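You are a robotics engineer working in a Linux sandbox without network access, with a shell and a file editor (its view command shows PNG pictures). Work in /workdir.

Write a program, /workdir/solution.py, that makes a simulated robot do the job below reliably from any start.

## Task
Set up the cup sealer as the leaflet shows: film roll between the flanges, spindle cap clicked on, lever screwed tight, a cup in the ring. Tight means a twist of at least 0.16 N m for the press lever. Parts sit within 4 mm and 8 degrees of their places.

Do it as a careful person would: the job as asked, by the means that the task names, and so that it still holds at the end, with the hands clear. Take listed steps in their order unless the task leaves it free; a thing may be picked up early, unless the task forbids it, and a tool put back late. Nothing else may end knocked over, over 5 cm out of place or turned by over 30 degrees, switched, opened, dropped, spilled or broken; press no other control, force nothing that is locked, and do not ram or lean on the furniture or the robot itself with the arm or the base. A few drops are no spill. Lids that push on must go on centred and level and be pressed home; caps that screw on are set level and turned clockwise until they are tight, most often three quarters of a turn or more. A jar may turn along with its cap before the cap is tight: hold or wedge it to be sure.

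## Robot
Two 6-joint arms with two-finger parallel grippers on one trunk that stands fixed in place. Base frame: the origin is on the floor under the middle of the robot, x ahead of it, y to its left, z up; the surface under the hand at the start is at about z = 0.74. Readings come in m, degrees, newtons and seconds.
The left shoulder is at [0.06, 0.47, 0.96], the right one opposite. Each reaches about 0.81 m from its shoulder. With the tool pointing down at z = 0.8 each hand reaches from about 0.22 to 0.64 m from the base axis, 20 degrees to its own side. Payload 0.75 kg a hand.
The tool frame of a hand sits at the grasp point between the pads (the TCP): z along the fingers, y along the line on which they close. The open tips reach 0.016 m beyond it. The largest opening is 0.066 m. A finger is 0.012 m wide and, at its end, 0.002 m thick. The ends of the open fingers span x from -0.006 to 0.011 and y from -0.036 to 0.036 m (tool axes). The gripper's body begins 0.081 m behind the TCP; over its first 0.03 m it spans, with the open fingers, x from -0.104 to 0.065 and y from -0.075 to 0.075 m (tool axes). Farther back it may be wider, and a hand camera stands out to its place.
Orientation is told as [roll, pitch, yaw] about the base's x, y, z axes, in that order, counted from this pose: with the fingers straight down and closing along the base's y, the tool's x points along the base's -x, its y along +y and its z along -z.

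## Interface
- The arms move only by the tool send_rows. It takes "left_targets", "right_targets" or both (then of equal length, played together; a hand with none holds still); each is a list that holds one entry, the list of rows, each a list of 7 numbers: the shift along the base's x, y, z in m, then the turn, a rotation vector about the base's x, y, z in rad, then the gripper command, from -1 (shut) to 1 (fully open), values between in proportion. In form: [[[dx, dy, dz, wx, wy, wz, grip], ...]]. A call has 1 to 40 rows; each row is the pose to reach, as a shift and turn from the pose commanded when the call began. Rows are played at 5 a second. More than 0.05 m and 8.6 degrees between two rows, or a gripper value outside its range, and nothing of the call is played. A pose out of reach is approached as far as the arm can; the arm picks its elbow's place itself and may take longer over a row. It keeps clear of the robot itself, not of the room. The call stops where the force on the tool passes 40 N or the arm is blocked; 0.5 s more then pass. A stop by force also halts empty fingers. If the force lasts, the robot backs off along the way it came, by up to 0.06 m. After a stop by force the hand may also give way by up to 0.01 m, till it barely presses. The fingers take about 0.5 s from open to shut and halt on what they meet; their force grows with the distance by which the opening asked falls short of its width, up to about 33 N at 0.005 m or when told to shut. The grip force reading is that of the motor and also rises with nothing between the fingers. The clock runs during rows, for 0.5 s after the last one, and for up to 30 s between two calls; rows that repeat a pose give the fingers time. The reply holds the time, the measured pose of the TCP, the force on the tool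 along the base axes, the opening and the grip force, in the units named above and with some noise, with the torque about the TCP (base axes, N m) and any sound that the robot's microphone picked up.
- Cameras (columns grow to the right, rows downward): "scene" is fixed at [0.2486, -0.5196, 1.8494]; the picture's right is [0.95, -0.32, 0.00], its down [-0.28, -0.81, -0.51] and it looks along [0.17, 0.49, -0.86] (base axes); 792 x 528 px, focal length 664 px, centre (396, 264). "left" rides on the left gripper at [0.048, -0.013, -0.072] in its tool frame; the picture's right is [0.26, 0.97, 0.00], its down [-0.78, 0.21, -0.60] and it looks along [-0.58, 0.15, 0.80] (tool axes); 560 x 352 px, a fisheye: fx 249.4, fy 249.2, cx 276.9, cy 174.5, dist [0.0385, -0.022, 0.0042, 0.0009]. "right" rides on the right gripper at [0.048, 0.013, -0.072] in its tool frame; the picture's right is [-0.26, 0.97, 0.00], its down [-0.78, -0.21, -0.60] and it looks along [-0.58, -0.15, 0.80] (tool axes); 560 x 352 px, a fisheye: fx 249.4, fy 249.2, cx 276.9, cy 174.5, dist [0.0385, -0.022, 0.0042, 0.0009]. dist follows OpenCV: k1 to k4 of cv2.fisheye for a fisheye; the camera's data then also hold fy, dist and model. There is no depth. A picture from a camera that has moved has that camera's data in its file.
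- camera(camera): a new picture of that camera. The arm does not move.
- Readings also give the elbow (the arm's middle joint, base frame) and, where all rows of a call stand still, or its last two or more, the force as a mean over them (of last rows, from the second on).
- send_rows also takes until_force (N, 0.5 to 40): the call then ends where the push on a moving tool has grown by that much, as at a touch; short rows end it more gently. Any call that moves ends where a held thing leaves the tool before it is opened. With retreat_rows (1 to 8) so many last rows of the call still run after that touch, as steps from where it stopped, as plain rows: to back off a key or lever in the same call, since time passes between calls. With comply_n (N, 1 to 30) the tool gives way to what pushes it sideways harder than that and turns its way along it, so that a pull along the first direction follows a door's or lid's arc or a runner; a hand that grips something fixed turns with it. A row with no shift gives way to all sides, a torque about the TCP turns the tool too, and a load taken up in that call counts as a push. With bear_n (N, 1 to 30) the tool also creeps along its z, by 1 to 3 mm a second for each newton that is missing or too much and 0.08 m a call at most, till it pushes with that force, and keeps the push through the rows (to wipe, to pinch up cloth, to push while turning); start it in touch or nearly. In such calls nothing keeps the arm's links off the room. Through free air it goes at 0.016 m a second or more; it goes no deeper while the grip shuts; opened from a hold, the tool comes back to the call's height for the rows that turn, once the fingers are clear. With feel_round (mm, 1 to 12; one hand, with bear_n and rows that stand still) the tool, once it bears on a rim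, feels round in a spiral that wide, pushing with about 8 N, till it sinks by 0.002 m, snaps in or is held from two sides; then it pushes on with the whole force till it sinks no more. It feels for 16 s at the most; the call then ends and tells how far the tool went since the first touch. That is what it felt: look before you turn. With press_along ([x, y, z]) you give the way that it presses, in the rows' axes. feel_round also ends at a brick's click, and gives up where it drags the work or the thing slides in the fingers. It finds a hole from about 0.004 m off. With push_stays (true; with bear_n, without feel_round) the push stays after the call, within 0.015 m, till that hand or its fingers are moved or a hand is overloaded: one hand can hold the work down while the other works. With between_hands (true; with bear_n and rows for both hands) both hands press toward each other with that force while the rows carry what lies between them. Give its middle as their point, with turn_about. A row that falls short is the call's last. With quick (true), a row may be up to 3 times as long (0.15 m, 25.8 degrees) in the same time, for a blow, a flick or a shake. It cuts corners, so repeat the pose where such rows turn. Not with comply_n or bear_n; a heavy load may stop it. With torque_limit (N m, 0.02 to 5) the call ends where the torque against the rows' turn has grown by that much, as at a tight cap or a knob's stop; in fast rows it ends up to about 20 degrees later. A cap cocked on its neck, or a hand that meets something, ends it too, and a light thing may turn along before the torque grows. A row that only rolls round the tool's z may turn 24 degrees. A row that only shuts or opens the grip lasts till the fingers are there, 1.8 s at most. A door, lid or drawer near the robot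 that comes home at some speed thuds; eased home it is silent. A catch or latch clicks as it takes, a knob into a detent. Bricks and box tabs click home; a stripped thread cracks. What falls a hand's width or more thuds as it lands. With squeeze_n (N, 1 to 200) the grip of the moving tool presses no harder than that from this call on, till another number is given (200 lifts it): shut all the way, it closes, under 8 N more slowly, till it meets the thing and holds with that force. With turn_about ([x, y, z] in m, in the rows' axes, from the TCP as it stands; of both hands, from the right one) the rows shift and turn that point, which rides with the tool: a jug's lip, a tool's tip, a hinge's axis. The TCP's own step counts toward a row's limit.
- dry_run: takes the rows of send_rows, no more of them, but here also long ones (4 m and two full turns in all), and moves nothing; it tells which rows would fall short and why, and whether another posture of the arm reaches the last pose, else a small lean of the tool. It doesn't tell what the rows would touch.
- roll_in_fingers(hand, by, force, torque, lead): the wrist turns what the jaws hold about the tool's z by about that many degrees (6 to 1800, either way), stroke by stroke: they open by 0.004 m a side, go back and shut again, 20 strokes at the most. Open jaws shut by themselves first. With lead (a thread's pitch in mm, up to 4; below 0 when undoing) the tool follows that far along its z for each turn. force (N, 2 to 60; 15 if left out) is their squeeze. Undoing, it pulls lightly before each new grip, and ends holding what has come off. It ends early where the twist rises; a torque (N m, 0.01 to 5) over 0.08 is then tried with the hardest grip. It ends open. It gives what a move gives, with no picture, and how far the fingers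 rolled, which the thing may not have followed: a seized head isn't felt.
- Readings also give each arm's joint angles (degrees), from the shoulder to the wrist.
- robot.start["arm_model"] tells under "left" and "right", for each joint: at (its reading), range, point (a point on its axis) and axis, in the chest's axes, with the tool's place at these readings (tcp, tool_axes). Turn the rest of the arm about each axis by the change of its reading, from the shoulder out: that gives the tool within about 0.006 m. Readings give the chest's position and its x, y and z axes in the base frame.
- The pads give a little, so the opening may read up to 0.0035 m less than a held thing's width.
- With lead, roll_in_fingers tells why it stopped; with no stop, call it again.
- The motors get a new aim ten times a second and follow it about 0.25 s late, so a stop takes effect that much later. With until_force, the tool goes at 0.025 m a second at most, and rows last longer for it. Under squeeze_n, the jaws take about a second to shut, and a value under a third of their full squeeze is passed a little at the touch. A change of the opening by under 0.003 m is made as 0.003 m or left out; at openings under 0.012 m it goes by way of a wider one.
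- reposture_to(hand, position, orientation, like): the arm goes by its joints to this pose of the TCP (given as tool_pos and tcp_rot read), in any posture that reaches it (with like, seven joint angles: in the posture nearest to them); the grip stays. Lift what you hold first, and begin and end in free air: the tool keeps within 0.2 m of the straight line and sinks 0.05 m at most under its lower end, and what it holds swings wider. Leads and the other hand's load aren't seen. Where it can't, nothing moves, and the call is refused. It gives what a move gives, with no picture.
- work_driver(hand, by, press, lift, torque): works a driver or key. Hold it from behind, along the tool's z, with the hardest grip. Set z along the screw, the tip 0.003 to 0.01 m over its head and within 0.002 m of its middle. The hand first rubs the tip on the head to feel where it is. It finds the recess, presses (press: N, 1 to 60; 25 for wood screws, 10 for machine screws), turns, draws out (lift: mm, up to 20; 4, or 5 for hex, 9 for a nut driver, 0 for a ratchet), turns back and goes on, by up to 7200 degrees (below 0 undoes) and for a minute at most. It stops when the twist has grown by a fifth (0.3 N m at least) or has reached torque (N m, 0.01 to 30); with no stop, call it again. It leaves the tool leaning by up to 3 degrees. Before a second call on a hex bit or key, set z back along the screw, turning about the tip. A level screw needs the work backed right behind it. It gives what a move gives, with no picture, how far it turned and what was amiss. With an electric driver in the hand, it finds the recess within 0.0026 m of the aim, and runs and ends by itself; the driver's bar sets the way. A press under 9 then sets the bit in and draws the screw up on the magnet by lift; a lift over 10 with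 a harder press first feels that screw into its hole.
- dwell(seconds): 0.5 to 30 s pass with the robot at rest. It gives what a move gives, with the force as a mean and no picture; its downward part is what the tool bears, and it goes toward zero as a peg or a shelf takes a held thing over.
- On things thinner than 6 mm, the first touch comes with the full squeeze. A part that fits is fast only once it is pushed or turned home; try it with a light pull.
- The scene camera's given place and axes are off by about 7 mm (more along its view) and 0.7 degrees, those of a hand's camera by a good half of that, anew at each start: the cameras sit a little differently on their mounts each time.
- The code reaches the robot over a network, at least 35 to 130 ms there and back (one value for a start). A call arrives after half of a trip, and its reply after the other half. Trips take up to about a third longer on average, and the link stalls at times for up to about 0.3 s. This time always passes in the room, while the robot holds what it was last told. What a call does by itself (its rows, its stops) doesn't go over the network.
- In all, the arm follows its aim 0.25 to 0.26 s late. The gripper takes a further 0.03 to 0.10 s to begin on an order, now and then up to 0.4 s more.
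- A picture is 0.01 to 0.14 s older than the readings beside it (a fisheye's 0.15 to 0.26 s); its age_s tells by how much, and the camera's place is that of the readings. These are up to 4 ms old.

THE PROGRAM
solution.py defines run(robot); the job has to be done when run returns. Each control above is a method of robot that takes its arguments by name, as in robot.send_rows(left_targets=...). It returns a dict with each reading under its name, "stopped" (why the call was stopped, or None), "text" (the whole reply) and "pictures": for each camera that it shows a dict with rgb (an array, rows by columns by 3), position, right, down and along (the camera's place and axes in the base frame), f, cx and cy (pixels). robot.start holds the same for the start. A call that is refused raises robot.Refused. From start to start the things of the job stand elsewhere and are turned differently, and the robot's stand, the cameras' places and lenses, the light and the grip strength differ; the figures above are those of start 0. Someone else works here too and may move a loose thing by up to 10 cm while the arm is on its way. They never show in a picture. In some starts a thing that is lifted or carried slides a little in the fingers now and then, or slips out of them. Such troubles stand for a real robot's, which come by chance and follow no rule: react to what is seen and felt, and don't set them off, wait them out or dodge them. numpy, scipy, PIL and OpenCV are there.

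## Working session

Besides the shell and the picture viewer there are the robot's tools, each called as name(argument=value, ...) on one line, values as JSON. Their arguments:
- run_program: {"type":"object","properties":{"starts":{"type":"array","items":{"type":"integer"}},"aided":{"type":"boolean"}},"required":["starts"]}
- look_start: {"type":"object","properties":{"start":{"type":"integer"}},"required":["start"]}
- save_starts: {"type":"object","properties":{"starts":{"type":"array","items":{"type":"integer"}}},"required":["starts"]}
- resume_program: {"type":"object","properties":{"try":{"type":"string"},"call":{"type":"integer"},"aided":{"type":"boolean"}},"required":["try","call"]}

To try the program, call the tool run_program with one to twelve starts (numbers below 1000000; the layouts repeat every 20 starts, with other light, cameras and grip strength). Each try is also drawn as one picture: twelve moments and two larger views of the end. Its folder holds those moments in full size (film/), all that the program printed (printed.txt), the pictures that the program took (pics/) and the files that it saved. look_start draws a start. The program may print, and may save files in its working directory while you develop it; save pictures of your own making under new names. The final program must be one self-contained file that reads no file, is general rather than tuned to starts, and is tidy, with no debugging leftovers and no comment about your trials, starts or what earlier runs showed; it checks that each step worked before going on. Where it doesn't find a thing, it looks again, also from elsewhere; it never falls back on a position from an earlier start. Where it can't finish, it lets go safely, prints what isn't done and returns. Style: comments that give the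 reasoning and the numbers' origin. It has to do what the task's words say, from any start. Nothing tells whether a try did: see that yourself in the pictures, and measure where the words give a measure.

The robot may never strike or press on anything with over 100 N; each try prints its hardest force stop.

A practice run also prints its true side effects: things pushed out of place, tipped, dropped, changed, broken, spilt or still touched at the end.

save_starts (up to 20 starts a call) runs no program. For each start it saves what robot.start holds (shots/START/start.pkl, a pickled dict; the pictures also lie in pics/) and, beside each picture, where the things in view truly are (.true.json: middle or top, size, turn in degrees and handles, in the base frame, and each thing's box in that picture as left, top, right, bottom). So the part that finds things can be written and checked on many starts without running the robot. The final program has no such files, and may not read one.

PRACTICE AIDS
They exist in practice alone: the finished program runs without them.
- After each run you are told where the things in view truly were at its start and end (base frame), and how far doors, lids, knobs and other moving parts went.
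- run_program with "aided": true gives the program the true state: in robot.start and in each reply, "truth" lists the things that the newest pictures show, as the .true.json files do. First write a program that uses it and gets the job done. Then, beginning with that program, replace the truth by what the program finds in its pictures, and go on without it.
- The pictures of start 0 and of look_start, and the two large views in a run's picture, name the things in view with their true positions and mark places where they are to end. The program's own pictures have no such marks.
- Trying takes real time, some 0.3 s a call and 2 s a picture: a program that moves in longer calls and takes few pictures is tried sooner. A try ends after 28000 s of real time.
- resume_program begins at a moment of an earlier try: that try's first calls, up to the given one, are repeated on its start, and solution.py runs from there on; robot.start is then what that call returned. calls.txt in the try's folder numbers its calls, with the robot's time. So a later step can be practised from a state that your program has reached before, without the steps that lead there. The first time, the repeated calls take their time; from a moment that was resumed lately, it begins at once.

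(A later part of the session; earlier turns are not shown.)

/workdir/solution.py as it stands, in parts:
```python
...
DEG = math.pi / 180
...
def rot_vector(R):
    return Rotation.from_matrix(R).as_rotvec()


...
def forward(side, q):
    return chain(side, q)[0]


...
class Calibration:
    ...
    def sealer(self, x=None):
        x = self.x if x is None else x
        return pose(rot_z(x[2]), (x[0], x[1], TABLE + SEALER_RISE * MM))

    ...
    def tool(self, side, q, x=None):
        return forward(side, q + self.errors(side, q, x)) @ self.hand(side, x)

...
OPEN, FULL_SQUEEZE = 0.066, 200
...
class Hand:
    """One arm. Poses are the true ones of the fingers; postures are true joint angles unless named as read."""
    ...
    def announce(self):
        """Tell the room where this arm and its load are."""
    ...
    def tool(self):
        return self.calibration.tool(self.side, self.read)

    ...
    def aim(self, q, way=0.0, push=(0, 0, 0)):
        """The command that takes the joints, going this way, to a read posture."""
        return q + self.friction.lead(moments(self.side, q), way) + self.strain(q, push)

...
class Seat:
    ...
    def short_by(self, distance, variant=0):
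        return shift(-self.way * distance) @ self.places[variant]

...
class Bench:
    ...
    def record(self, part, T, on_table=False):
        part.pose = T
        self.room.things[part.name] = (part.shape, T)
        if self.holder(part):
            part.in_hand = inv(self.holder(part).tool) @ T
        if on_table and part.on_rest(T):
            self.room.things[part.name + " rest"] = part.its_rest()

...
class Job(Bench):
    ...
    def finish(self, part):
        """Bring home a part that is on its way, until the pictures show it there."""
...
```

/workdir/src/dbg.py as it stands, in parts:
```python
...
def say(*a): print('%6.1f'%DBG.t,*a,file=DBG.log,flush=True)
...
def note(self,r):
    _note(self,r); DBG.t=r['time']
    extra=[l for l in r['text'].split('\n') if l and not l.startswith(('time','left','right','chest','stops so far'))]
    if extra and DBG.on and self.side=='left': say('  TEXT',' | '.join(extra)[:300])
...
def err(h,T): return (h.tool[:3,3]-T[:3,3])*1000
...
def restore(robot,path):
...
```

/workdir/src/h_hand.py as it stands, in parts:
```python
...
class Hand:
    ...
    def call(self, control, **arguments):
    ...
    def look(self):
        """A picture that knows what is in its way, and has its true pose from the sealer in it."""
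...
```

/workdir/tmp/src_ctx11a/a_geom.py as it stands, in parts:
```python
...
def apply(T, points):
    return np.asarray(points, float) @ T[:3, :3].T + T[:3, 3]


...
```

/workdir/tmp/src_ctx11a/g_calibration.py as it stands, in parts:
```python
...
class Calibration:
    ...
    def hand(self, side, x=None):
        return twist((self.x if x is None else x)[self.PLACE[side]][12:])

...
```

```bash
cd /workdir && cat src/e_models.py; cat src/try1.py; cat src/drops.py; cat src/head.py
```

```text
# ---------------------------------------------------------------- the things, measured in pictures (mm)

TABLE = 0.74

# The sealer's frame: origin under the middle of its base, x to its back, y to its left.
SEALER_RISE = 1.7  # of that origin over the table
SPINDLE_X, SPINDLE_Z, SPINDLE_TIP, SPINDLE_ROOT, SPINDLE_R = 129.8, 312.6, -107.4, 79.2, 11.7
HOLE_X, TRAY_TOP = -112.9, 135.0
BOSS_X, BOSS_TOP, BODY_TOP = 43.5, 265.1, 241.7
LOW_FORK, TOP_FORK = (-40.0, 157.4), (-4.4, 265.0)  # x and z of the floor of the slot
RAIL_FRONT, RAIL_BACK = -159.6, -62.4


def sealer_shape():
    s = Shape(4.0).box((-174, 174), (-109.5, 109.5), (0, 12.5), "base")
    front, back, inner, outer, top, face, brow = -29.6, 162.8, 79.2, 84.3, BODY_TOP, -14.3, 189.0
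    s.box((face, back), (-outer, outer), (brow, top), edges=False)
    s.box((66, back), (-outer, outer), (12.5, top), edges=False)
    s.line((face, -inner, brow), (face, inner, brow), (face, inner, top), (face, -inner, top), (face, -inner, brow),
           tag="body").line((back, -outer, top), (back, outer, top), tag="body")
    for side in (-1, 1):
        ys = (side * inner, side * outer)
        s.circle((-160, side * 97.4, 13.5), 3.8, tag="base").circle((160, side * 97.4, 13.5), 3.8, tag="base")
        s.box((front, back), ys, (12.5, top), edges=False)
        s.line(*[(x, ys[1], z) for x, z in ((front, 12.5), (back, 12.5), (back, top), (front, top), (front, 12.5))],
               tag="body")
        s.line(*[(x, ys[0], z) for x, z in ((66, 12.5), (front, 12.5), (front, top), (face, top))], tag="body")
        s.box((-104.2, front), ys, (119.9, TRAY_TOP), "guide")
        for (x, floor), foot in ((LOW_FORK, TRAY_TOP), (TOP_FORK, top)):
            s.box((x - 10.2, x + 10.2), ys, (foot, floor), "fork")
            for prong in (-1, 1):
                s.box((x + prong * 4.8, x + prong * 10.2), ys, (floor, floor + 15.2), "fork")
        s.box((RAIL_FRONT, RAIL_BACK), (side * 52.2, side * 55.2), (12.5, 17.8), "rail")
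    s.box((RAIL_BACK, RAIL_BACK + 3), (-55.2, 55.2), (12.5, 17.8), "rail")
    s.box((101.2, 159.1), (inner, outer), (top, 341.3), "plate")
    s.tube((SPINDLE_TIP, SPINDLE_ROOT), SPINDLE_R, at=(SPINDLE_X, SPINDLE_Z), axis=1, tag="spindle")
    s.tube((top, BOSS_TOP), 13.5, at=(BOSS_X, 0), tag="boss").circle((BOSS_X, 0, BOSS_TOP), 5.3, tag="socket")
    s.box((-178.4, -24.6), (-78.8, 78.8), (128, TRAY_TOP), "tray", bore=(HOLE_X, 0, 51))
    return s.circle((HOLE_X, 0, TRAY_TOP), 51, tag="hole").circle((HOLE_X, 0, 128), 51, tag="hole")


SEALER = sealer_shape()

# The parts. Round ones have their axis along z; upright ones have their origin in the middle of their foot.
FLANGE = Shape(2.0).tube((0, 4), 44.2, 13.2).tube((4, 20), 18.5, 13.2, rims=(1,)).circle((0, 0, 4), 18.5)
ROLL = Shape(2.5).tube((-65, 65), 28.8, 13)
CAP = Shape(1.5).tube((0, 26.4), 18.4).circle((0, 0, 26.4), 12.2, tag="mouth")
ROLLER = Shape(2.0).tube((-77, 77), 7.6).tube((-91, 91), 3.4)
WINDER = Shape(2.0).tube((-77, 77), 7.9).tube((-91, 91), 3.7).tube((-108.5, -90.5), 14.6)
RING = Shape(2.5).tube((8, 20), 56, 45, rims=(1,)).circle((0, 0, 8), 56).tube((0, 8), 49.5, 45, rims=(0,))
LEVER = (Shape(2.0).tube((0, 15), 4.6, rims=(0,)).tube((15, 126), 7.7, rims=(0,))
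         .tube((126, 132), (10, 14.7), rims=(0,)).tube((132, 194), 14.7, rims=()).tube((194, 200), (14.7, 10), rims=(1,)))
BLOCK = Shape(2.5).box((-35, 35), (-35, 35), (0, 50), bore=(0, 0, 8)).circle((0, 0, 50), 8)


def cup_shape():
    s = Shape(2.5, clear=True).tube((0, 102), (28.3, 45), rims=(0,), solid=False).ring((0, 2), 28.3)
    for low in range(0, 102, 17):
        outer = 28.3 + (45 - 28.3) * (low + 17) / 102
        s.ring((low, low + 17), outer, outer - 3.5)
    return s.ring((102, 104.5), 48, 44).circle((0, 0, 104), 48).circle((0, 0, 104.5), 44)


def pan_shape():
    s = Shape(2.5).box((-46, 46), (-49.5, 49.5), (0, 1.5), edges=False).box((-52.5, -50), (-24.5, 24.5), (0.5, 31.7), "tab")
    for side in (-1, 1):
        s.box((side * 46, side * 44), (-49.5, 49.5), (0, 15), edges=False)
        s.box((-46, 46), (side * 49.5, side * 47.5), (0, 15), edges=False)
        for x, y, z in ((46, 49.2, 15), (43.4, 46.5, 1.8), (46, 49.2, 0)):  # rim, floor and foot, short of the round corners
            s.line((side * x, 4 - y, z), (side * x, y - 4, z)).line((4 - x, side * y, z), (x - 4, side * y, z))
    return s


CUP, PAN = cup_shape(), pan_shape()


# The leaflet is an A3 sheet that leans back by 30 degrees; its frame's z runs up the sheet from the middle of its foot.
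LEAFLET = Shape(8.0).box((0, 0.5), (-211, 211), (0, 298))
LEAFLET_LEAN = pose(rot_y(30 * DEG))

# The table and the robot's platform with the two arms' feet, in the base frame.
FURNITURE = (Shape().box((190, 1500), (-1500, 1500), (600, TABLE / MM), edges=False)
             .box((-250, 180), (-595, 595), (790, 838), edges=False))
for _y in (-470, 470):
    FURNITURE.tube((838, 865), 105, at=(60, _y), rims=()).tube((865, 1010), 65, at=(60, _y), rims=())


TIP = 0.016  # the fingertips reach this far beyond the TCP
FINGER_BALLS = 28  # so many of the hand's balls, the first ones, are those of the fingers


def hand_balls(side, opening):
    """Balls (x, y, z, radius) that enclose the hand. All but those of the fingers include 4 mm to spare."""
    finger = np.array([(1, 1, 13, 2.5), (6, 1, 13, 2.5), (-2, 3.5, 5, 3.5), (8, 3.5, 5, 3.5), (-5, 6, -5, 4.7),
                       (9.5, 6, -5, 4.7), (-7.5, 9.5, -17, 7), (10.5, 9.5, -17, 7), (-10, 13.5, -33, 11),
                       (12, 13.5, -33, 11), (-12, 14.5, -50, 13), (18, 14.5, -50, 13), (-12, 14.5, -68, 13),
                       (14, 14.5, -68, 13)]) + (0, opening * 500, 0, 0)
    rail = [(x, y, -90, 18) for x in (-10, 6) for y in range(-63, 64, 21)]
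    motor = [(0, -12, -117, 30), (0, 12, -117, 30), (0, 0, -150, 36), (0, 0, -200, 46)]
    cameras = [(-82, -6, -112, 29), (-82, 6, -112, 29), (-48, 0, -120, 29),
               (52, 13 * SENSE[side], -80, 18), (40, 13 * SENSE[side], -97, 18)]
    return np.r_[finger, finger * (1, -1, 1, 1), rail, motor, cameras] * MM


def hand_shape(opening):
    """The hand as boxes: what it hides from the other hand's camera, and what the other arm has to keep clear of."""
    s, pad = Shape(), opening * 500
    for xs, ys, zs in (((-7, 12), (0, 6), (0, 16)), ((-14, 16), (0, 15), (-20, 0)), ((-25, 30), (2, 25), (-81, -20))):
        for side in (-1, 1):
            s.box(xs, side * (pad + np.array(ys)), zs, edges=False)
    return (s.box((-24, 20), (-77, 77), (-104, -76), edges=False).box((-107, 0), (-31, 31), (-140, -85), edges=False)
            .box((0, 66), (-28, 28), (-112, -66), edges=False).ring((-245, -100), 42))


LIMB = Shape().ring((-30, 300), 40)  # a forearm or an upper arm


def finger_shape(opening):
    """The three straight edges by which each open finger stands out in its own hand's picture."""
    s = Shape(2.0)
    for side in (-1, 1):
        s.line(*[(x, side * (y + opening * 500), z) for x, y, z in
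                 ((16.9, 20.0, -27.1), (8.5, 0.3, 16.0), (-1.3, -0.2, 14.7), (-22.5, 5.6, -45.1))])
    return s


# Two convex bodies that enclose a finger (x, distance from the pad, z): its point and its root.
FINGER_BODIES = (
    ((8.5, 0, 16), (-1.5, -0.3, 15), (8.5, 1.5, 16), (-1.5, 1.5, 15), (22, 3, -36), (19, 24, -35), (-25, 6, -52),
     (-25, 24, -52)),
    tuple((x, y, z) for x, z in ((19, -33), (28, -38), (30.5, -45), (28, -52), (25, -80), (-25, -80), (-25, -52))
          for y in (4.5, 24.5)))


def finger_mask(view, mount, opening):
    mask = np.zeros(view.usable.shape, np.uint8)
    share = np.linspace(0, 1, 7)[:, None, None, None]
    for side in (-1, 1):
        for body in FINGER_BODIES:
            corners = (np.array(body) + (0, opening * 500, 0)) * (1, side, 1) * MM
            points = apply(inv(mount), (corners[:, None] * share + corners[None] * (1 - share)).reshape(-1, 3))
            pixels = view.project(points[points[:, 2] > 0])
            cv2.fillConvexPoly(mask, cv2.convexHull(np.rint(pixels).astype(np.int32)), 1)
    return cv2.dilate(mask, np.ones((7, 7), np.uint8)) > 0


def again(robot,path):
    b=restore(robot,path); b.whim=0
    for h in b.hands: h.note(robot.start); h.held=None; h.grip=round(h.opening,3); h.command=forward(h.side,h.aim(h.read)); h.adrift=True; h.announce()
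    return b
def run(robot):
    b=again(robot,'030_start0/inner_flange'); p=b.P['inner flange']
    p.origin=p.pose; b.record(p,b.calibration.sealer()@p.seat.short_by(p.seat.mouth+.006))
    b.free_hands(False); b.locate(p); say('found',p.pose[:3,3]*1000,p.pose[:3,2])
    rest_from(b,['inner flange'])

# ---- dev: drop every part once, at a random moment of its carry
VICTIMS=None; ATTEMPTS=4
class Drop: left={}; lots=None
_follow=Hand.follow
def follow(h,path,push=None,ease=True):
    p=h.held
    if p is not None and push is None and Drop.left.get(p.name,-1)>=0:
        if Drop.left[p.name]<len(path):
            k=Drop.left.pop(p.name); _follow(h,path[:k+1],None,False)
            say('DROP',p.name,p.middle*1000); h.set_grip(min(OPEN,h.opening+.02),4); h.set_grip(0.0,4)
            if not h.holds(): raise Stopped('injected drop')
            return _follow(h,path[k:],push,ease)
        Drop.left[p.name]-=len(path)
    return _follow(h,path,push,ease)
Hand.follow=follow
def run(robot):
    b=fresh(robot); lots=np.random.default_rng(int(abs(robot.start['left_tool_pos'][0]*1e4)+abs(robot.start['right_tool_pos'][1]*1e8)))
    skip=()
    for p in b.parts:
        if p.name in skip: continue
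        if VICTIMS is None or p.name in VICTIMS: Drop.left[p.name]=int(lots.integers(6,75))
        try: b.install(p); print('done:',p.name)
        except Trouble as t:
            print('FAILED',t); b.clear_away()
            if p in b.parts[:4]: skip=[q.name for q in b.parts[:4]]
            if p.name=='ring': skip=['cup']
    b.clear_away()
import copy
import functools
import math

import cv2
import numpy as np
from scipy.spatial import cKDTree
from scipy.spatial.transform import Rotation

cv2.setNumThreads(1)  # the pictures are small
```

```bash
cd /workdir && cp -r src tmp/src_ctx12a && cp solution.py tmp/solution_045.py && cat > src/try2.py <<'EOF'

def again(robot,path):
    b=restore(robot,path); b.whim=0
    for h in b.hands: h.note(robot.start); h.held=None; h.grip=round(h.opening,3); h.command=forward(h.side,h.aim(h.read)); h.adrift=True; h.announce()
    return b
_press=Hand.press
def press(h,T,way,force):
    angles, sizes = np.arange(15) * math.pi / 3, np.r_[np.full(13, 0.18), 0.09, 0]
    _press(h,T,way,force)
    say('  press',force,'err',err(h,T),'turn',rot_vector(h.tool[:3,:3]@T[:3,:3].T)/DEG,'F',h.force,'clicked',h.clicked,'q',h.q/DEG)
Hand.press=press
def run(robot):
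    b=again(robot,'045_start74/cap'); p=b.P['cap']
    p.origin=p.pose; b.record(p,b.calibration.sealer()@p.seat.short_by(0.003))
    b.hands[0].grip=OPEN
    b.finish(p)
EOF
./build.sh src/dbg.py src/try2.py && echo ok
```

```text
ok
```

resume_program(try="045_start74", call=222)

```text
start 74: the program ran to its end; ended at 724 s after 20 calls; force stops 2, the hardest at 48 N; side effects: none; picture: runs/046_start74/film.png
truly, at the start (base frame, m): orange flange middle [0.501, -0.072, 0.788], turned 88.0 degrees; orange flange middle [0.498, -0.154, 0.788], turned 88.0 degrees; film roll middle [0.38, -0.151, 0.776], turned -177.0 degrees; steel roller middle [0.72, 0.277, 0.766], turned 155.0 degrees; blue winder middle [0.578, 0.335, 0.766], turned 79.0 degrees; drip pan middle [0.423, 0.508, 0.756], turned -67.0 degrees; cup ring middle [0.326, 0.301, 0.75], turned 39.0 degrees; plastic cup middle [0.48, 0.32, 0.792], turned -90.0 degrees; spindle cap middle [0.355, -0.277, 0.768], turned -124.0 degrees; press lever middle [0.553, 0.51, 0.844], turned -88.0 degrees; roll rest middle [0.38, -0.151, 0.746], turned -88.0 degrees; cap rest middle [0.355, -0.276, 0.746], turned -124.0 degrees; flange rest middle [0.5, -0.113, 0.753], turned -92.0 degrees
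truly, at the end (base frame, m): orange flange middle [0.615, 0.169, 1.054], turned -180.0 degrees; orange flange middle [0.615, 0.019, 1.054], turned 0.0 degrees; film roll middle [0.615, 0.094, 1.054], turned 0.0 degrees; steel roller middle [0.72, 0.277, 0.766], turned 155.0 degrees; blue winder middle [0.578, 0.335, 0.766], turned 79.0 degrees; drip pan middle [0.423, 0.508, 0.756], turned -67.0 degrees; cup ring middle [0.326, 0.301, 0.75], turned 39.0 degrees; plastic cup middle [0.48, 0.32, 0.792], turned -90.0 degrees; spindle cap middle [0.615, -0.006, 1.055], turned 0.0 degrees; press lever middle [0.553, 0.51, 0.844], turned -88.0 degrees; flange rest middle [0.5, -0.113, 0.753], turned -92.0 degrees; leaflet middle [0.757, -0.225, 0.873], turned -99.0 degrees; roll rest middle [0.379, -0.151, 0.746], turned -88.0 degrees
```

```bash
cd /workdir && cut -c1-230 runs/046_start74/log.txt
```

```text
 687.0   travel r [ 44.  30.  55. -12.  42. 110.] err [-0.   0.2 -0.3  0.8  0.1 -0.6]
 687.0   fit f001 fit<measure share 0.70 agree 0.70 (0.73/76 0.66/56) z [ 1.8 -0.  -0.3 -0.5 -0.3 -0.1] sealer 0.63/47 0.73/249
 687.0 MEASURE cap short 3.8 aside 1.4 tilt 5.5
 687.0 poke cap right merit 1.20 rating 1.20 short 4 end 0 [0.2 1.  0. ] [0.2 1.  0. ]
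 687.0 poke cap left merit -9.00 rating -0.59 short 4 end 0 [ 0.4  0.9 -0.1] [ 0.4  0.9 -0.1]
 690.4   grip 0.0 force 16.6
 696.3   travel r [ 18.  42.  68. 104.  63. 119.] err [ 0.1 -0.2  0.   0.  -0.2 -0.2]
 696.3   fit f002 fit<close_fit share 0.72 agree 0.72 (0.71/76 0.71/47 0.74/62) z [ 0.2 -0.   0.1  0.3  0.1 -0.5] sealer 0.63/47 0.73/249 0.76/183
 699.4   line r err [-0.2 -0.6 -1. ] F [-2.3 -0.7 -0.5] q [ 21.  46.  60. 103.  60. 123.]
 699.4   settle [-0.2 -0.6 -1. ]
 702.1   line r err [-0.3 -0.6  1.7] F [-3.1 -1.9  0.2] q [ 23.  50.  52. 102.  57. 127.]
 703.5   settle [ 0.5 -0.6  1. ]
 709.2   press 14 err [ 0.3 -2.1 -0.3] turn [-0.  -0.3  0.1] F [  2.1 -18.    0.7] clicked False q [ 24.3  51.7  49.5 101.1  55.7 127.6]
 712.8   TEXT heard: snap
 712.8   press 18 err [ 0.9 -2.1  0.5] turn [0.3 0.1 0.1] F [ -1.1 -20.3   0.7] clicked True q [ 24.3  51.9  49.2 101.3  55.7 127.9]
 714.1   grip 0.0 force 17.2
 718.8   line r err [-0.2  0.6 -0.3] F [ 3.2  1.8 -0.3] q [ 18.  43.  67. 104.  63. 119.]
 724.2   travel r [ 37.  32.  48.  10.  45. 153.] err [-0.   0.2 -0.  -0.3 -0.2  0.4]
 724.2   fit f003 fit<measure share 0.79 agree 0.79 (0.85/45 0.72/45) z [-0.8  0.   0.1  0.3 -0.6  0. ] sealer 0.77/184 0.69/197
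 724.2 MEASURE cap short 1.5 aside 1.1 tilt 3.4
```

```bash
cd /workdir && cat > src/try2.py <<'EOF'

def again(robot,path):
    b=restore(robot,path); b.whim=0
    for h in b.hands: h.note(robot.start); h.held=None; h.grip=round(h.opening,3); h.command=forward(h.side,h.aim(h.read)); h.adrift=True; h.announce()
    return b
def run(robot):
    b=again(robot,'045_start74/cap'); p=b.P['cap']; h=b.hands[0]
    T=b.calibration.sealer()@p.seat.short_by(0.003)
    say('cap origin',T[:3,3]*1000,'tip',apply(h.tool,(0.0035,0,0.016))*1000,'axes',h.tool[:3,:3].T*100,'F',h.force,'q',h.q/DEG)
    v=h.look(); Image.fromarray(v.rgb).save('hand.png')
    Image.fromarray(robot.camera(camera='scene')['pictures']['scene']['rgb']).save('scene.png')
    Image.fromarray(robot.camera(camera='left')['pictures']['left']['rgb']).save('left.png')
    for k in range(3):
        h.call('dwell',seconds=2); say('tip',apply(h.tool,(0.0035,0,0.016))*1000,'F',h.force)
EOF
./build.sh src/dbg.py src/try2.py && echo ok
```

```text
ok
```

resume_program(try="045_start74", call=236)

```text
start 74: the program ran to its end; ended at 727 s after 6 calls; force stops 0; side effects: sealer lock is still touched; picture: runs/047_start74/film.png
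truly, at the start (base frame, m): orange flange middle [0.501, -0.072, 0.788], turned 88.0 degrees; orange flange middle [0.498, -0.154, 0.788], turned 88.0 degrees; film roll middle [0.38, -0.151, 0.776], turned -177.0 degrees; steel roller middle [0.72, 0.277, 0.766], turned 155.0 degrees; blue winder middle [0.578, 0.335, 0.766], turned 79.0 degrees; drip pan middle [0.423, 0.508, 0.756], turned -67.0 degrees; cup ring middle [0.326, 0.301, 0.75], turned 39.0 degrees; plastic cup middle [0.48, 0.32, 0.792], turned -90.0 degrees; spindle cap middle [0.355, -0.277, 0.768], turned -124.0 degrees; press lever middle [0.553, 0.51, 0.844], turned -88.0 degrees; roll rest middle [0.38, -0.151, 0.746], turned -88.0 degrees; cap rest middle [0.355, -0.276, 0.746], turned -124.0 degrees; flange rest middle [0.5, -0.113, 0.753], turned -92.0 degrees
truly, at the end (base frame, m): orange flange middle [0.615, 0.169, 1.054], turned 180.0 degrees; orange flange middle [0.615, 0.019, 1.054], turned 0.0 degrees; film roll middle [0.615, 0.094, 1.054], turned 0.0 degrees; steel roller middle [0.72, 0.277, 0.766], turned 155.0 degrees; blue winder middle [0.578, 0.335, 0.766], turned 79.0 degrees; drip pan middle [0.423, 0.508, 0.756], turned -67.0 degrees; cup ring middle [0.326, 0.301, 0.75], turned 39.0 degrees; plastic cup middle [0.48, 0.32, 0.792], turned -90.0 degrees; spindle cap middle [0.615, -0.007, 1.054], turned 0.0 degrees; press lever middle [0.553, 0.51, 0.844], turned -88.0 degrees; flange rest middle [0.5, -0.113, 0.753], turned -92.0 degrees; leaflet middle [0.757, -0.225, 0.873], turned -99.0 degrees; roll rest middle [0.379, -0.151, 0.746], turned -88.0 degrees; roller rest middle [0.72, 0.277, 0.75], turned -69.0 degrees
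```

```bash
cd /workdir && cut -c1-330 runs/047_start74/log.txt; python3 -c "
from PIL import Image
a=Image.open('runs/047_start74/hand.png').rotate(180).resize((1120,704)); b=Image.open('runs/047_start74/scene.png')
I=Image.new('RGB',(1120+792,704)); I.paste(a,(0,0)); I.paste(b,(1120,0)); I.save('tmp/v.png')"
```

```text
 718.3 cap origin [ 620.3  -26.2 1054.3] tip [ 621.8  -22.8 1033.6] axes [[ 51.2 -11.8  85.1]
 [ 83.5 -16.6 -52.5]
 [ 20.3  97.9   1.4]] F [  4.9 -18.6  -2.1] q [ 24.5  52.7  50.1 100.1  55.  105.4]
 721.8 tip [ 621.6  -22.6 1033.8] F [  5.4 -18.   -2.4]
 724.4 tip [ 621.6  -22.6 1033.8] F [  5.9 -19.   -2. ]
 726.9 tip [ 621.5  -22.7 1033.8] F [  6.6 -18.5  -3.6]
```

View /workdir/tmp/v.png

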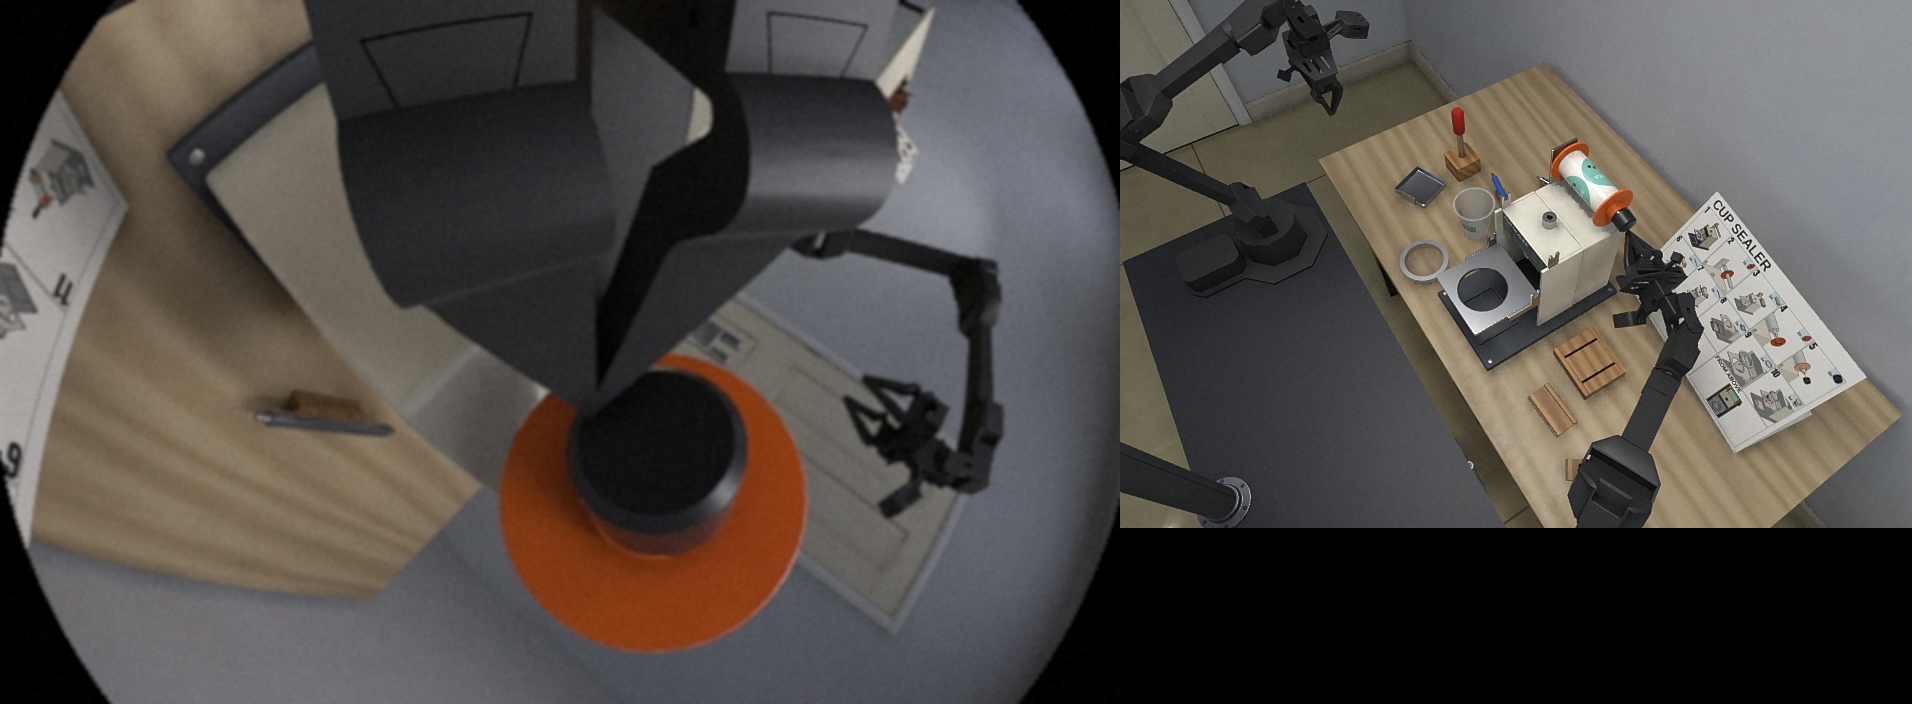

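```bash
cd /workdir && python3 - <<'EOF'
s=open('src/try2.py').read()
s=s[:s.index("    v=h.look()")]
open('src/try2.py','w').write(s)
EOF
./build.sh src/dbg.py src/try2.py && echo ok
```

```text
ok
```

resume_program(try="045_start74", call=233)

```text
start 74: the program ran to its end; ended at 707 s after 0 calls; force stops 0; side effects: sealer lock is still touched; picture: runs/048_start74/film.png
truly, at the start (base frame, m): orange flange middle [0.501, -0.072, 0.788], turned 88.0 degrees; orange flange middle [0.498, -0.154, 0.788], turned 88.0 degrees; film roll middle [0.38, -0.151, 0.776], turned -177.0 degrees; steel roller middle [0.72, 0.277, 0.766], turned 155.0 degrees; blue winder middle [0.578, 0.335, 0.766], turned 79.0 degrees; drip pan middle [0.423, 0.508, 0.756], turned -67.0 degrees; cup ring middle [0.326, 0.301, 0.75], turned 39.0 degrees; plastic cup middle [0.48, 0.32, 0.792], turned -90.0 degrees; spindle cap middle [0.355, -0.277, 0.768], turned -124.0 degrees; press lever middle [0.553, 0.51, 0.844], turned -88.0 degrees; roll rest middle [0.38, -0.151, 0.746], turned -88.0 degrees; cap rest middle [0.355, -0.276, 0.746], turned -124.0 degrees; flange rest middle [0.5, -0.113, 0.753], turned -92.0 degrees
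truly, at the end (base frame, m): orange flange middle [0.615, 0.169, 1.054], turned -180.0 degrees; orange flange middle [0.615, 0.019, 1.054], turned 0.0 degrees; film roll middle [0.615, 0.094, 1.054], turned 0.0 degrees; steel roller middle [0.72, 0.277, 0.766], turned 155.0 degrees; blue winder middle [0.578, 0.335, 0.766], turned 79.0 degrees; drip pan middle [0.423, 0.508, 0.756], turned -67.0 degrees; cup ring middle [0.326, 0.301, 0.75], turned 39.0 degrees; plastic cup middle [0.48, 0.32, 0.792], turned -90.0 degrees; spindle cap middle [0.615, -0.007, 1.054], turned 0.0 degrees; press lever middle [0.553, 0.51, 0.844], turned -88.0 degrees; flange rest middle [0.5, -0.113, 0.753], turned -92.0 degrees; leaflet middle [0.757, -0.225, 0.873], turned -99.0 degrees; roll rest middle [0.379, -0.151, 0.746], turned -88.0 degrees; roller rest middle [0.72, 0.277, 0.75], turned -69.0 degrees
```

resume_program(try="045_start74", call=234)

```text
start 74: the program ran to its end; ended at 711 s after 0 calls; force stops 0; side effects: sealer lock is still touched; picture: runs/049_start74/film.png
truly, at the start (base frame, m): orange flange middle [0.501, -0.072, 0.788], turned 88.0 degrees; orange flange middle [0.498, -0.154, 0.788], turned 88.0 degrees; film roll middle [0.38, -0.151, 0.776], turned -177.0 degrees; steel roller middle [0.72, 0.277, 0.766], turned 155.0 degrees; blue winder middle [0.578, 0.335, 0.766], turned 79.0 degrees; drip pan middle [0.423, 0.508, 0.756], turned -67.0 degrees; cup ring middle [0.326, 0.301, 0.75], turned 39.0 degrees; plastic cup middle [0.48, 0.32, 0.792], turned -90.0 degrees; spindle cap middle [0.355, -0.277, 0.768], turned -124.0 degrees; press lever middle [0.553, 0.51, 0.844], turned -88.0 degrees; roll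 rest middle [0.38, -0.151, 0.746], turned -88.0 degrees; cap rest middle [0.355, -0.276, 0.746], turned -124.0 degrees; flange rest middle [0.5, -0.113, 0.753], turned -92.0 degrees
truly, at the end (base frame, m): orange flange middle [0.615, 0.169, 1.054], turned -180.0 degrees; orange flange middle [0.615, 0.019, 1.054], turned 0.0 degrees; film roll middle [0.615, 0.094, 1.054], turned 0.0 degrees; steel roller middle [0.72, 0.277, 0.766], turned 155.0 degrees; blue winder middle [0.578, 0.335, 0.766], turned 79.0 degrees; drip pan middle [0.423, 0.508, 0.756], turned -67.0 degrees; cup ring middle [0.326, 0.301, 0.75], turned 39.0 degrees; plastic cup middle [0.48, 0.32, 0.792], turned -90.0 degrees; spindle cap middle [0.615, -0.007, 1.054], turned 0.0 degrees; press lever middle [0.553, 0.51, 0.844], turned -88.0 degrees; flange rest middle [0.5, -0.113, 0.753], turned -92.0 degrees; leaflet middle [0.757, -0.225, 0.873], turned -99.0 degrees; roll rest middle [0.379, -0.151, 0.746], turned -88.0 degrees; roller rest middle [0.72, 0.277, 0.75], turned -69.0 degrees
```

resume_program(try="045_start74", call=235)

```text
start 74: the program ran to its end; ended at 715 s after 0 calls; force stops 0; side effects: sealer lock is still touched; picture: runs/050_start74/film.png
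truly, at the start (base frame, m): orange flange middle [0.501, -0.072, 0.788], turned 88.0 degrees; orange flange middle [0.498, -0.154, 0.788], turned 88.0 degrees; film roll middle [0.38, -0.151, 0.776], turned -177.0 degrees; steel roller middle [0.72, 0.277, 0.766], turned 155.0 degrees; blue winder middle [0.578, 0.335, 0.766], turned 79.0 degrees; drip pan middle [0.423, 0.508, 0.756], turned -67.0 degrees; cup ring middle [0.326, 0.301, 0.75], turned 39.0 degrees; plastic cup middle [0.48, 0.32, 0.792], turned -90.0 degrees; spindle cap middle [0.355, -0.277, 0.768], turned -124.0 degrees; press lever middle [0.553, 0.51, 0.844], turned -88.0 degrees; roll rest middle [0.38, -0.151, 0.746], turned -88.0 degrees; cap rest middle [0.355, -0.276, 0.746], turned -124.0 degrees; flange rest middle [0.5, -0.113, 0.753], turned -92.0 degrees
truly, at the end (base frame, m): orange flange middle [0.615, 0.169, 1.054], turned -180.0 degrees; orange flange middle [0.615, 0.019, 1.054], turned 0.0 degrees; film roll middle [0.615, 0.094, 1.054], turned 0.0 degrees; steel roller middle [0.72, 0.277, 0.766], turned 155.0 degrees; blue winder middle [0.578, 0.335, 0.766], turned 79.0 degrees; drip pan middle [0.423, 0.508, 0.756], turned -67.0 degrees; cup ring middle [0.326, 0.301, 0.75], turned 39.0 degrees; plastic cup middle [0.48, 0.32, 0.792], turned -90.0 degrees; spindle cap middle [0.615, -0.007, 1.054], turned 1.0 degrees; press lever middle [0.553, 0.51, 0.844], turned -88.0 degrees; flange rest middle [0.5, -0.113, 0.753], turned -92.0 degrees; leaflet middle [0.757, -0.225, 0.873], turned -99.0 degrees; roll rest middle [0.379, -0.151, 0.746], turned -88.0 degrees; roller rest middle [0.72, 0.277, 0.75], turned -69.0 degrees
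```

```bash
cd /workdir && for r in 048 049 050; do cut -c1-330 runs/${r}_start74/log.txt; done
```

```text
 707.5 cap origin [ 620.3  -26.2 1054.3] tip [ 621.2  -24.6 1052.6] axes [[ 48.8 -13.2  86.3]
 [ 84.8 -16.4 -50.4]
 [ 20.8  97.8   3.2]] F [  2.7 -18.3   1.2] q [ 24.4  51.2  50.1 100.3  54.8 105.1]
 711.0 cap origin [ 620.3  -26.2 1054.3] tip [ 621.4  -24.7 1052.4] axes [[ 48.7 -13.3  86.3]
 [ 84.8 -16.2 -50.4]
 [ 20.7  97.8   3.3]] F [  6.7 -18.    2.8] q [ 24.4  51.3  50.  100.4  54.9 105.1]
 714.6 cap origin [ 620.3  -26.2 1054.3] tip [ 621.3  -24.8 1052.4] axes [[ 49.1 -13.1  86.1]
 [ 84.7 -16.1 -50.7]
 [ 20.5  97.8   3.2]] F [  8.6 -19.4   2.8] q [ 24.4  51.3  49.9 100.2  55.  105.5]
```

```bash
cd /workdir && grep -h "TEXT heard" runs/0[34]*/log.txt | sed 's/^ *[0-9.]* *//' | cut -c1-60 | sort | uniq -c | sort -rn | head -20; cat tmp/ed.py; for d in runs/036_* runs/04[035]_*; do n=$(grep -c "poke cap right" $d/log.txt); [ "$n" -gt 0 ] && { echo "## $d"; grep -E "poke cap right|heard: snap|MEASURE cap" $d/log.txt | cut -c1-80; }; done
```

```text
     45 TEXT heard: snap
     13 TEXT heard: thud
      2 TEXT heard: thud | stopped in row 1 (right hand): the held t
      1 TEXT heard: snap | stopped in row 8 (right hand): the arm wa
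      1 TEXT heard: crack
P='/workdir/src/'
def sub(path, old, new, count=1):
    s=open(P+path).read(); assert s.count(old)>=1, (path, old); open(P+path,'w').write(s.replace(old,new,count))
def span(path, first, upto, new):
    s=open(P+path).read(); a=s.index(first); b=s.index(upto,a+1) if upto else len(s); open(P+path,'w').write(s[:a]+new+s[b:])
## runs/036_start32
 636.1 MEASURE cap short 2.6 aside 0.2 tilt 4.4
 636.1 poke cap right merit 1.20 rating 1.20 short 3 end 0 [0.2 1.  0. ] [0.2 1.
 661.8   TEXT heard: snap
 674.2 MEASURE cap short -0.7 aside 1.4 tilt 2.9
## runs/036_start36
 588.5 MEASURE cap short 1.6 aside 0.8 tilt 2.5
 588.5 poke cap right merit 1.20 rating 1.20 short 2 end 0 [0.2 1.  0. ] [0.2 1.
 608.7   TEXT heard: snap
 621.8 MEASURE cap short -0.7 aside 0.4 tilt 2.3
## runs/036_start38
 680.9 MEASURE cap short 1.2 aside 0.6 tilt 4.1
 680.9 poke cap right merit 1.20 rating 1.20 short 1 end 0 [0.1 1.  0. ] [0.1 1.
 717.9   TEXT heard: snap
 730.2 MEASURE cap short -0.9 aside 1.2 tilt 1.9
## runs/043_start73
 587.7 MEASURE cap short 1.0 aside 0.6 tilt 1.9
 587.7 poke cap right merit 1.20 rating 1.20 short 1 end 0 [0.2 1.  0. ] [0.2 1.
 609.0   TEXT heard: snap
 620.5 MEASURE cap short 1.8 aside 0.9 tilt 2.7
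## runs/043_start74
 634.2 MEASURE cap short 4.0 aside 1.4 tilt 5.9
 634.2 poke cap right merit 1.20 rating 1.20 short 4 end 0 [0.2 1.  0. ] [0.2 1.
 661.9   TEXT heard: snap
 673.4 MEASURE cap short 2.0 aside 1.5 tilt 2.8
## runs/045_start66
 651.9 MEASURE cap short 2.9 aside 1.6 tilt 3.2
 651.9 poke cap right merit 1.20 rating 1.20 short 3 end 0 [0.2 1.  0. ] [0.2 1.
 675.9   TEXT heard: snap
 687.8 MEASURE cap short -0.7 aside 0.9 tilt 2.4
## runs/045_start74
 686.3 MEASURE cap short 3.0 aside 0.5 tilt 5.5
 686.3 poke cap right merit 1.20 rating 1.20 short 3 end 0 [0.2 1.  0. ] [0.2 1.
 970.5 MEASURE cap short 2.2 aside 0.2 tilt 5.1
 970.5 poke cap right merit 1.20 rating 1.20 short 2 end 0 [0.2 1.  0. ] [0.2 1.
1002.9   TEXT heard: snap
1014.6 MEASURE cap short 2.0 aside 1.1 tilt 3.1
## runs/045_start76
 694.4 MEASURE cap short 3.0 aside 2.0 tilt 6.2
 694.4 poke cap right merit 1.20 rating 1.20 short 3 end 0 [0.2 1.  0. ] [0.2 1.
 717.1   TEXT heard: snap
 728.5 MEASURE cap short -0.0 aside 0.3 tilt 7.6
```

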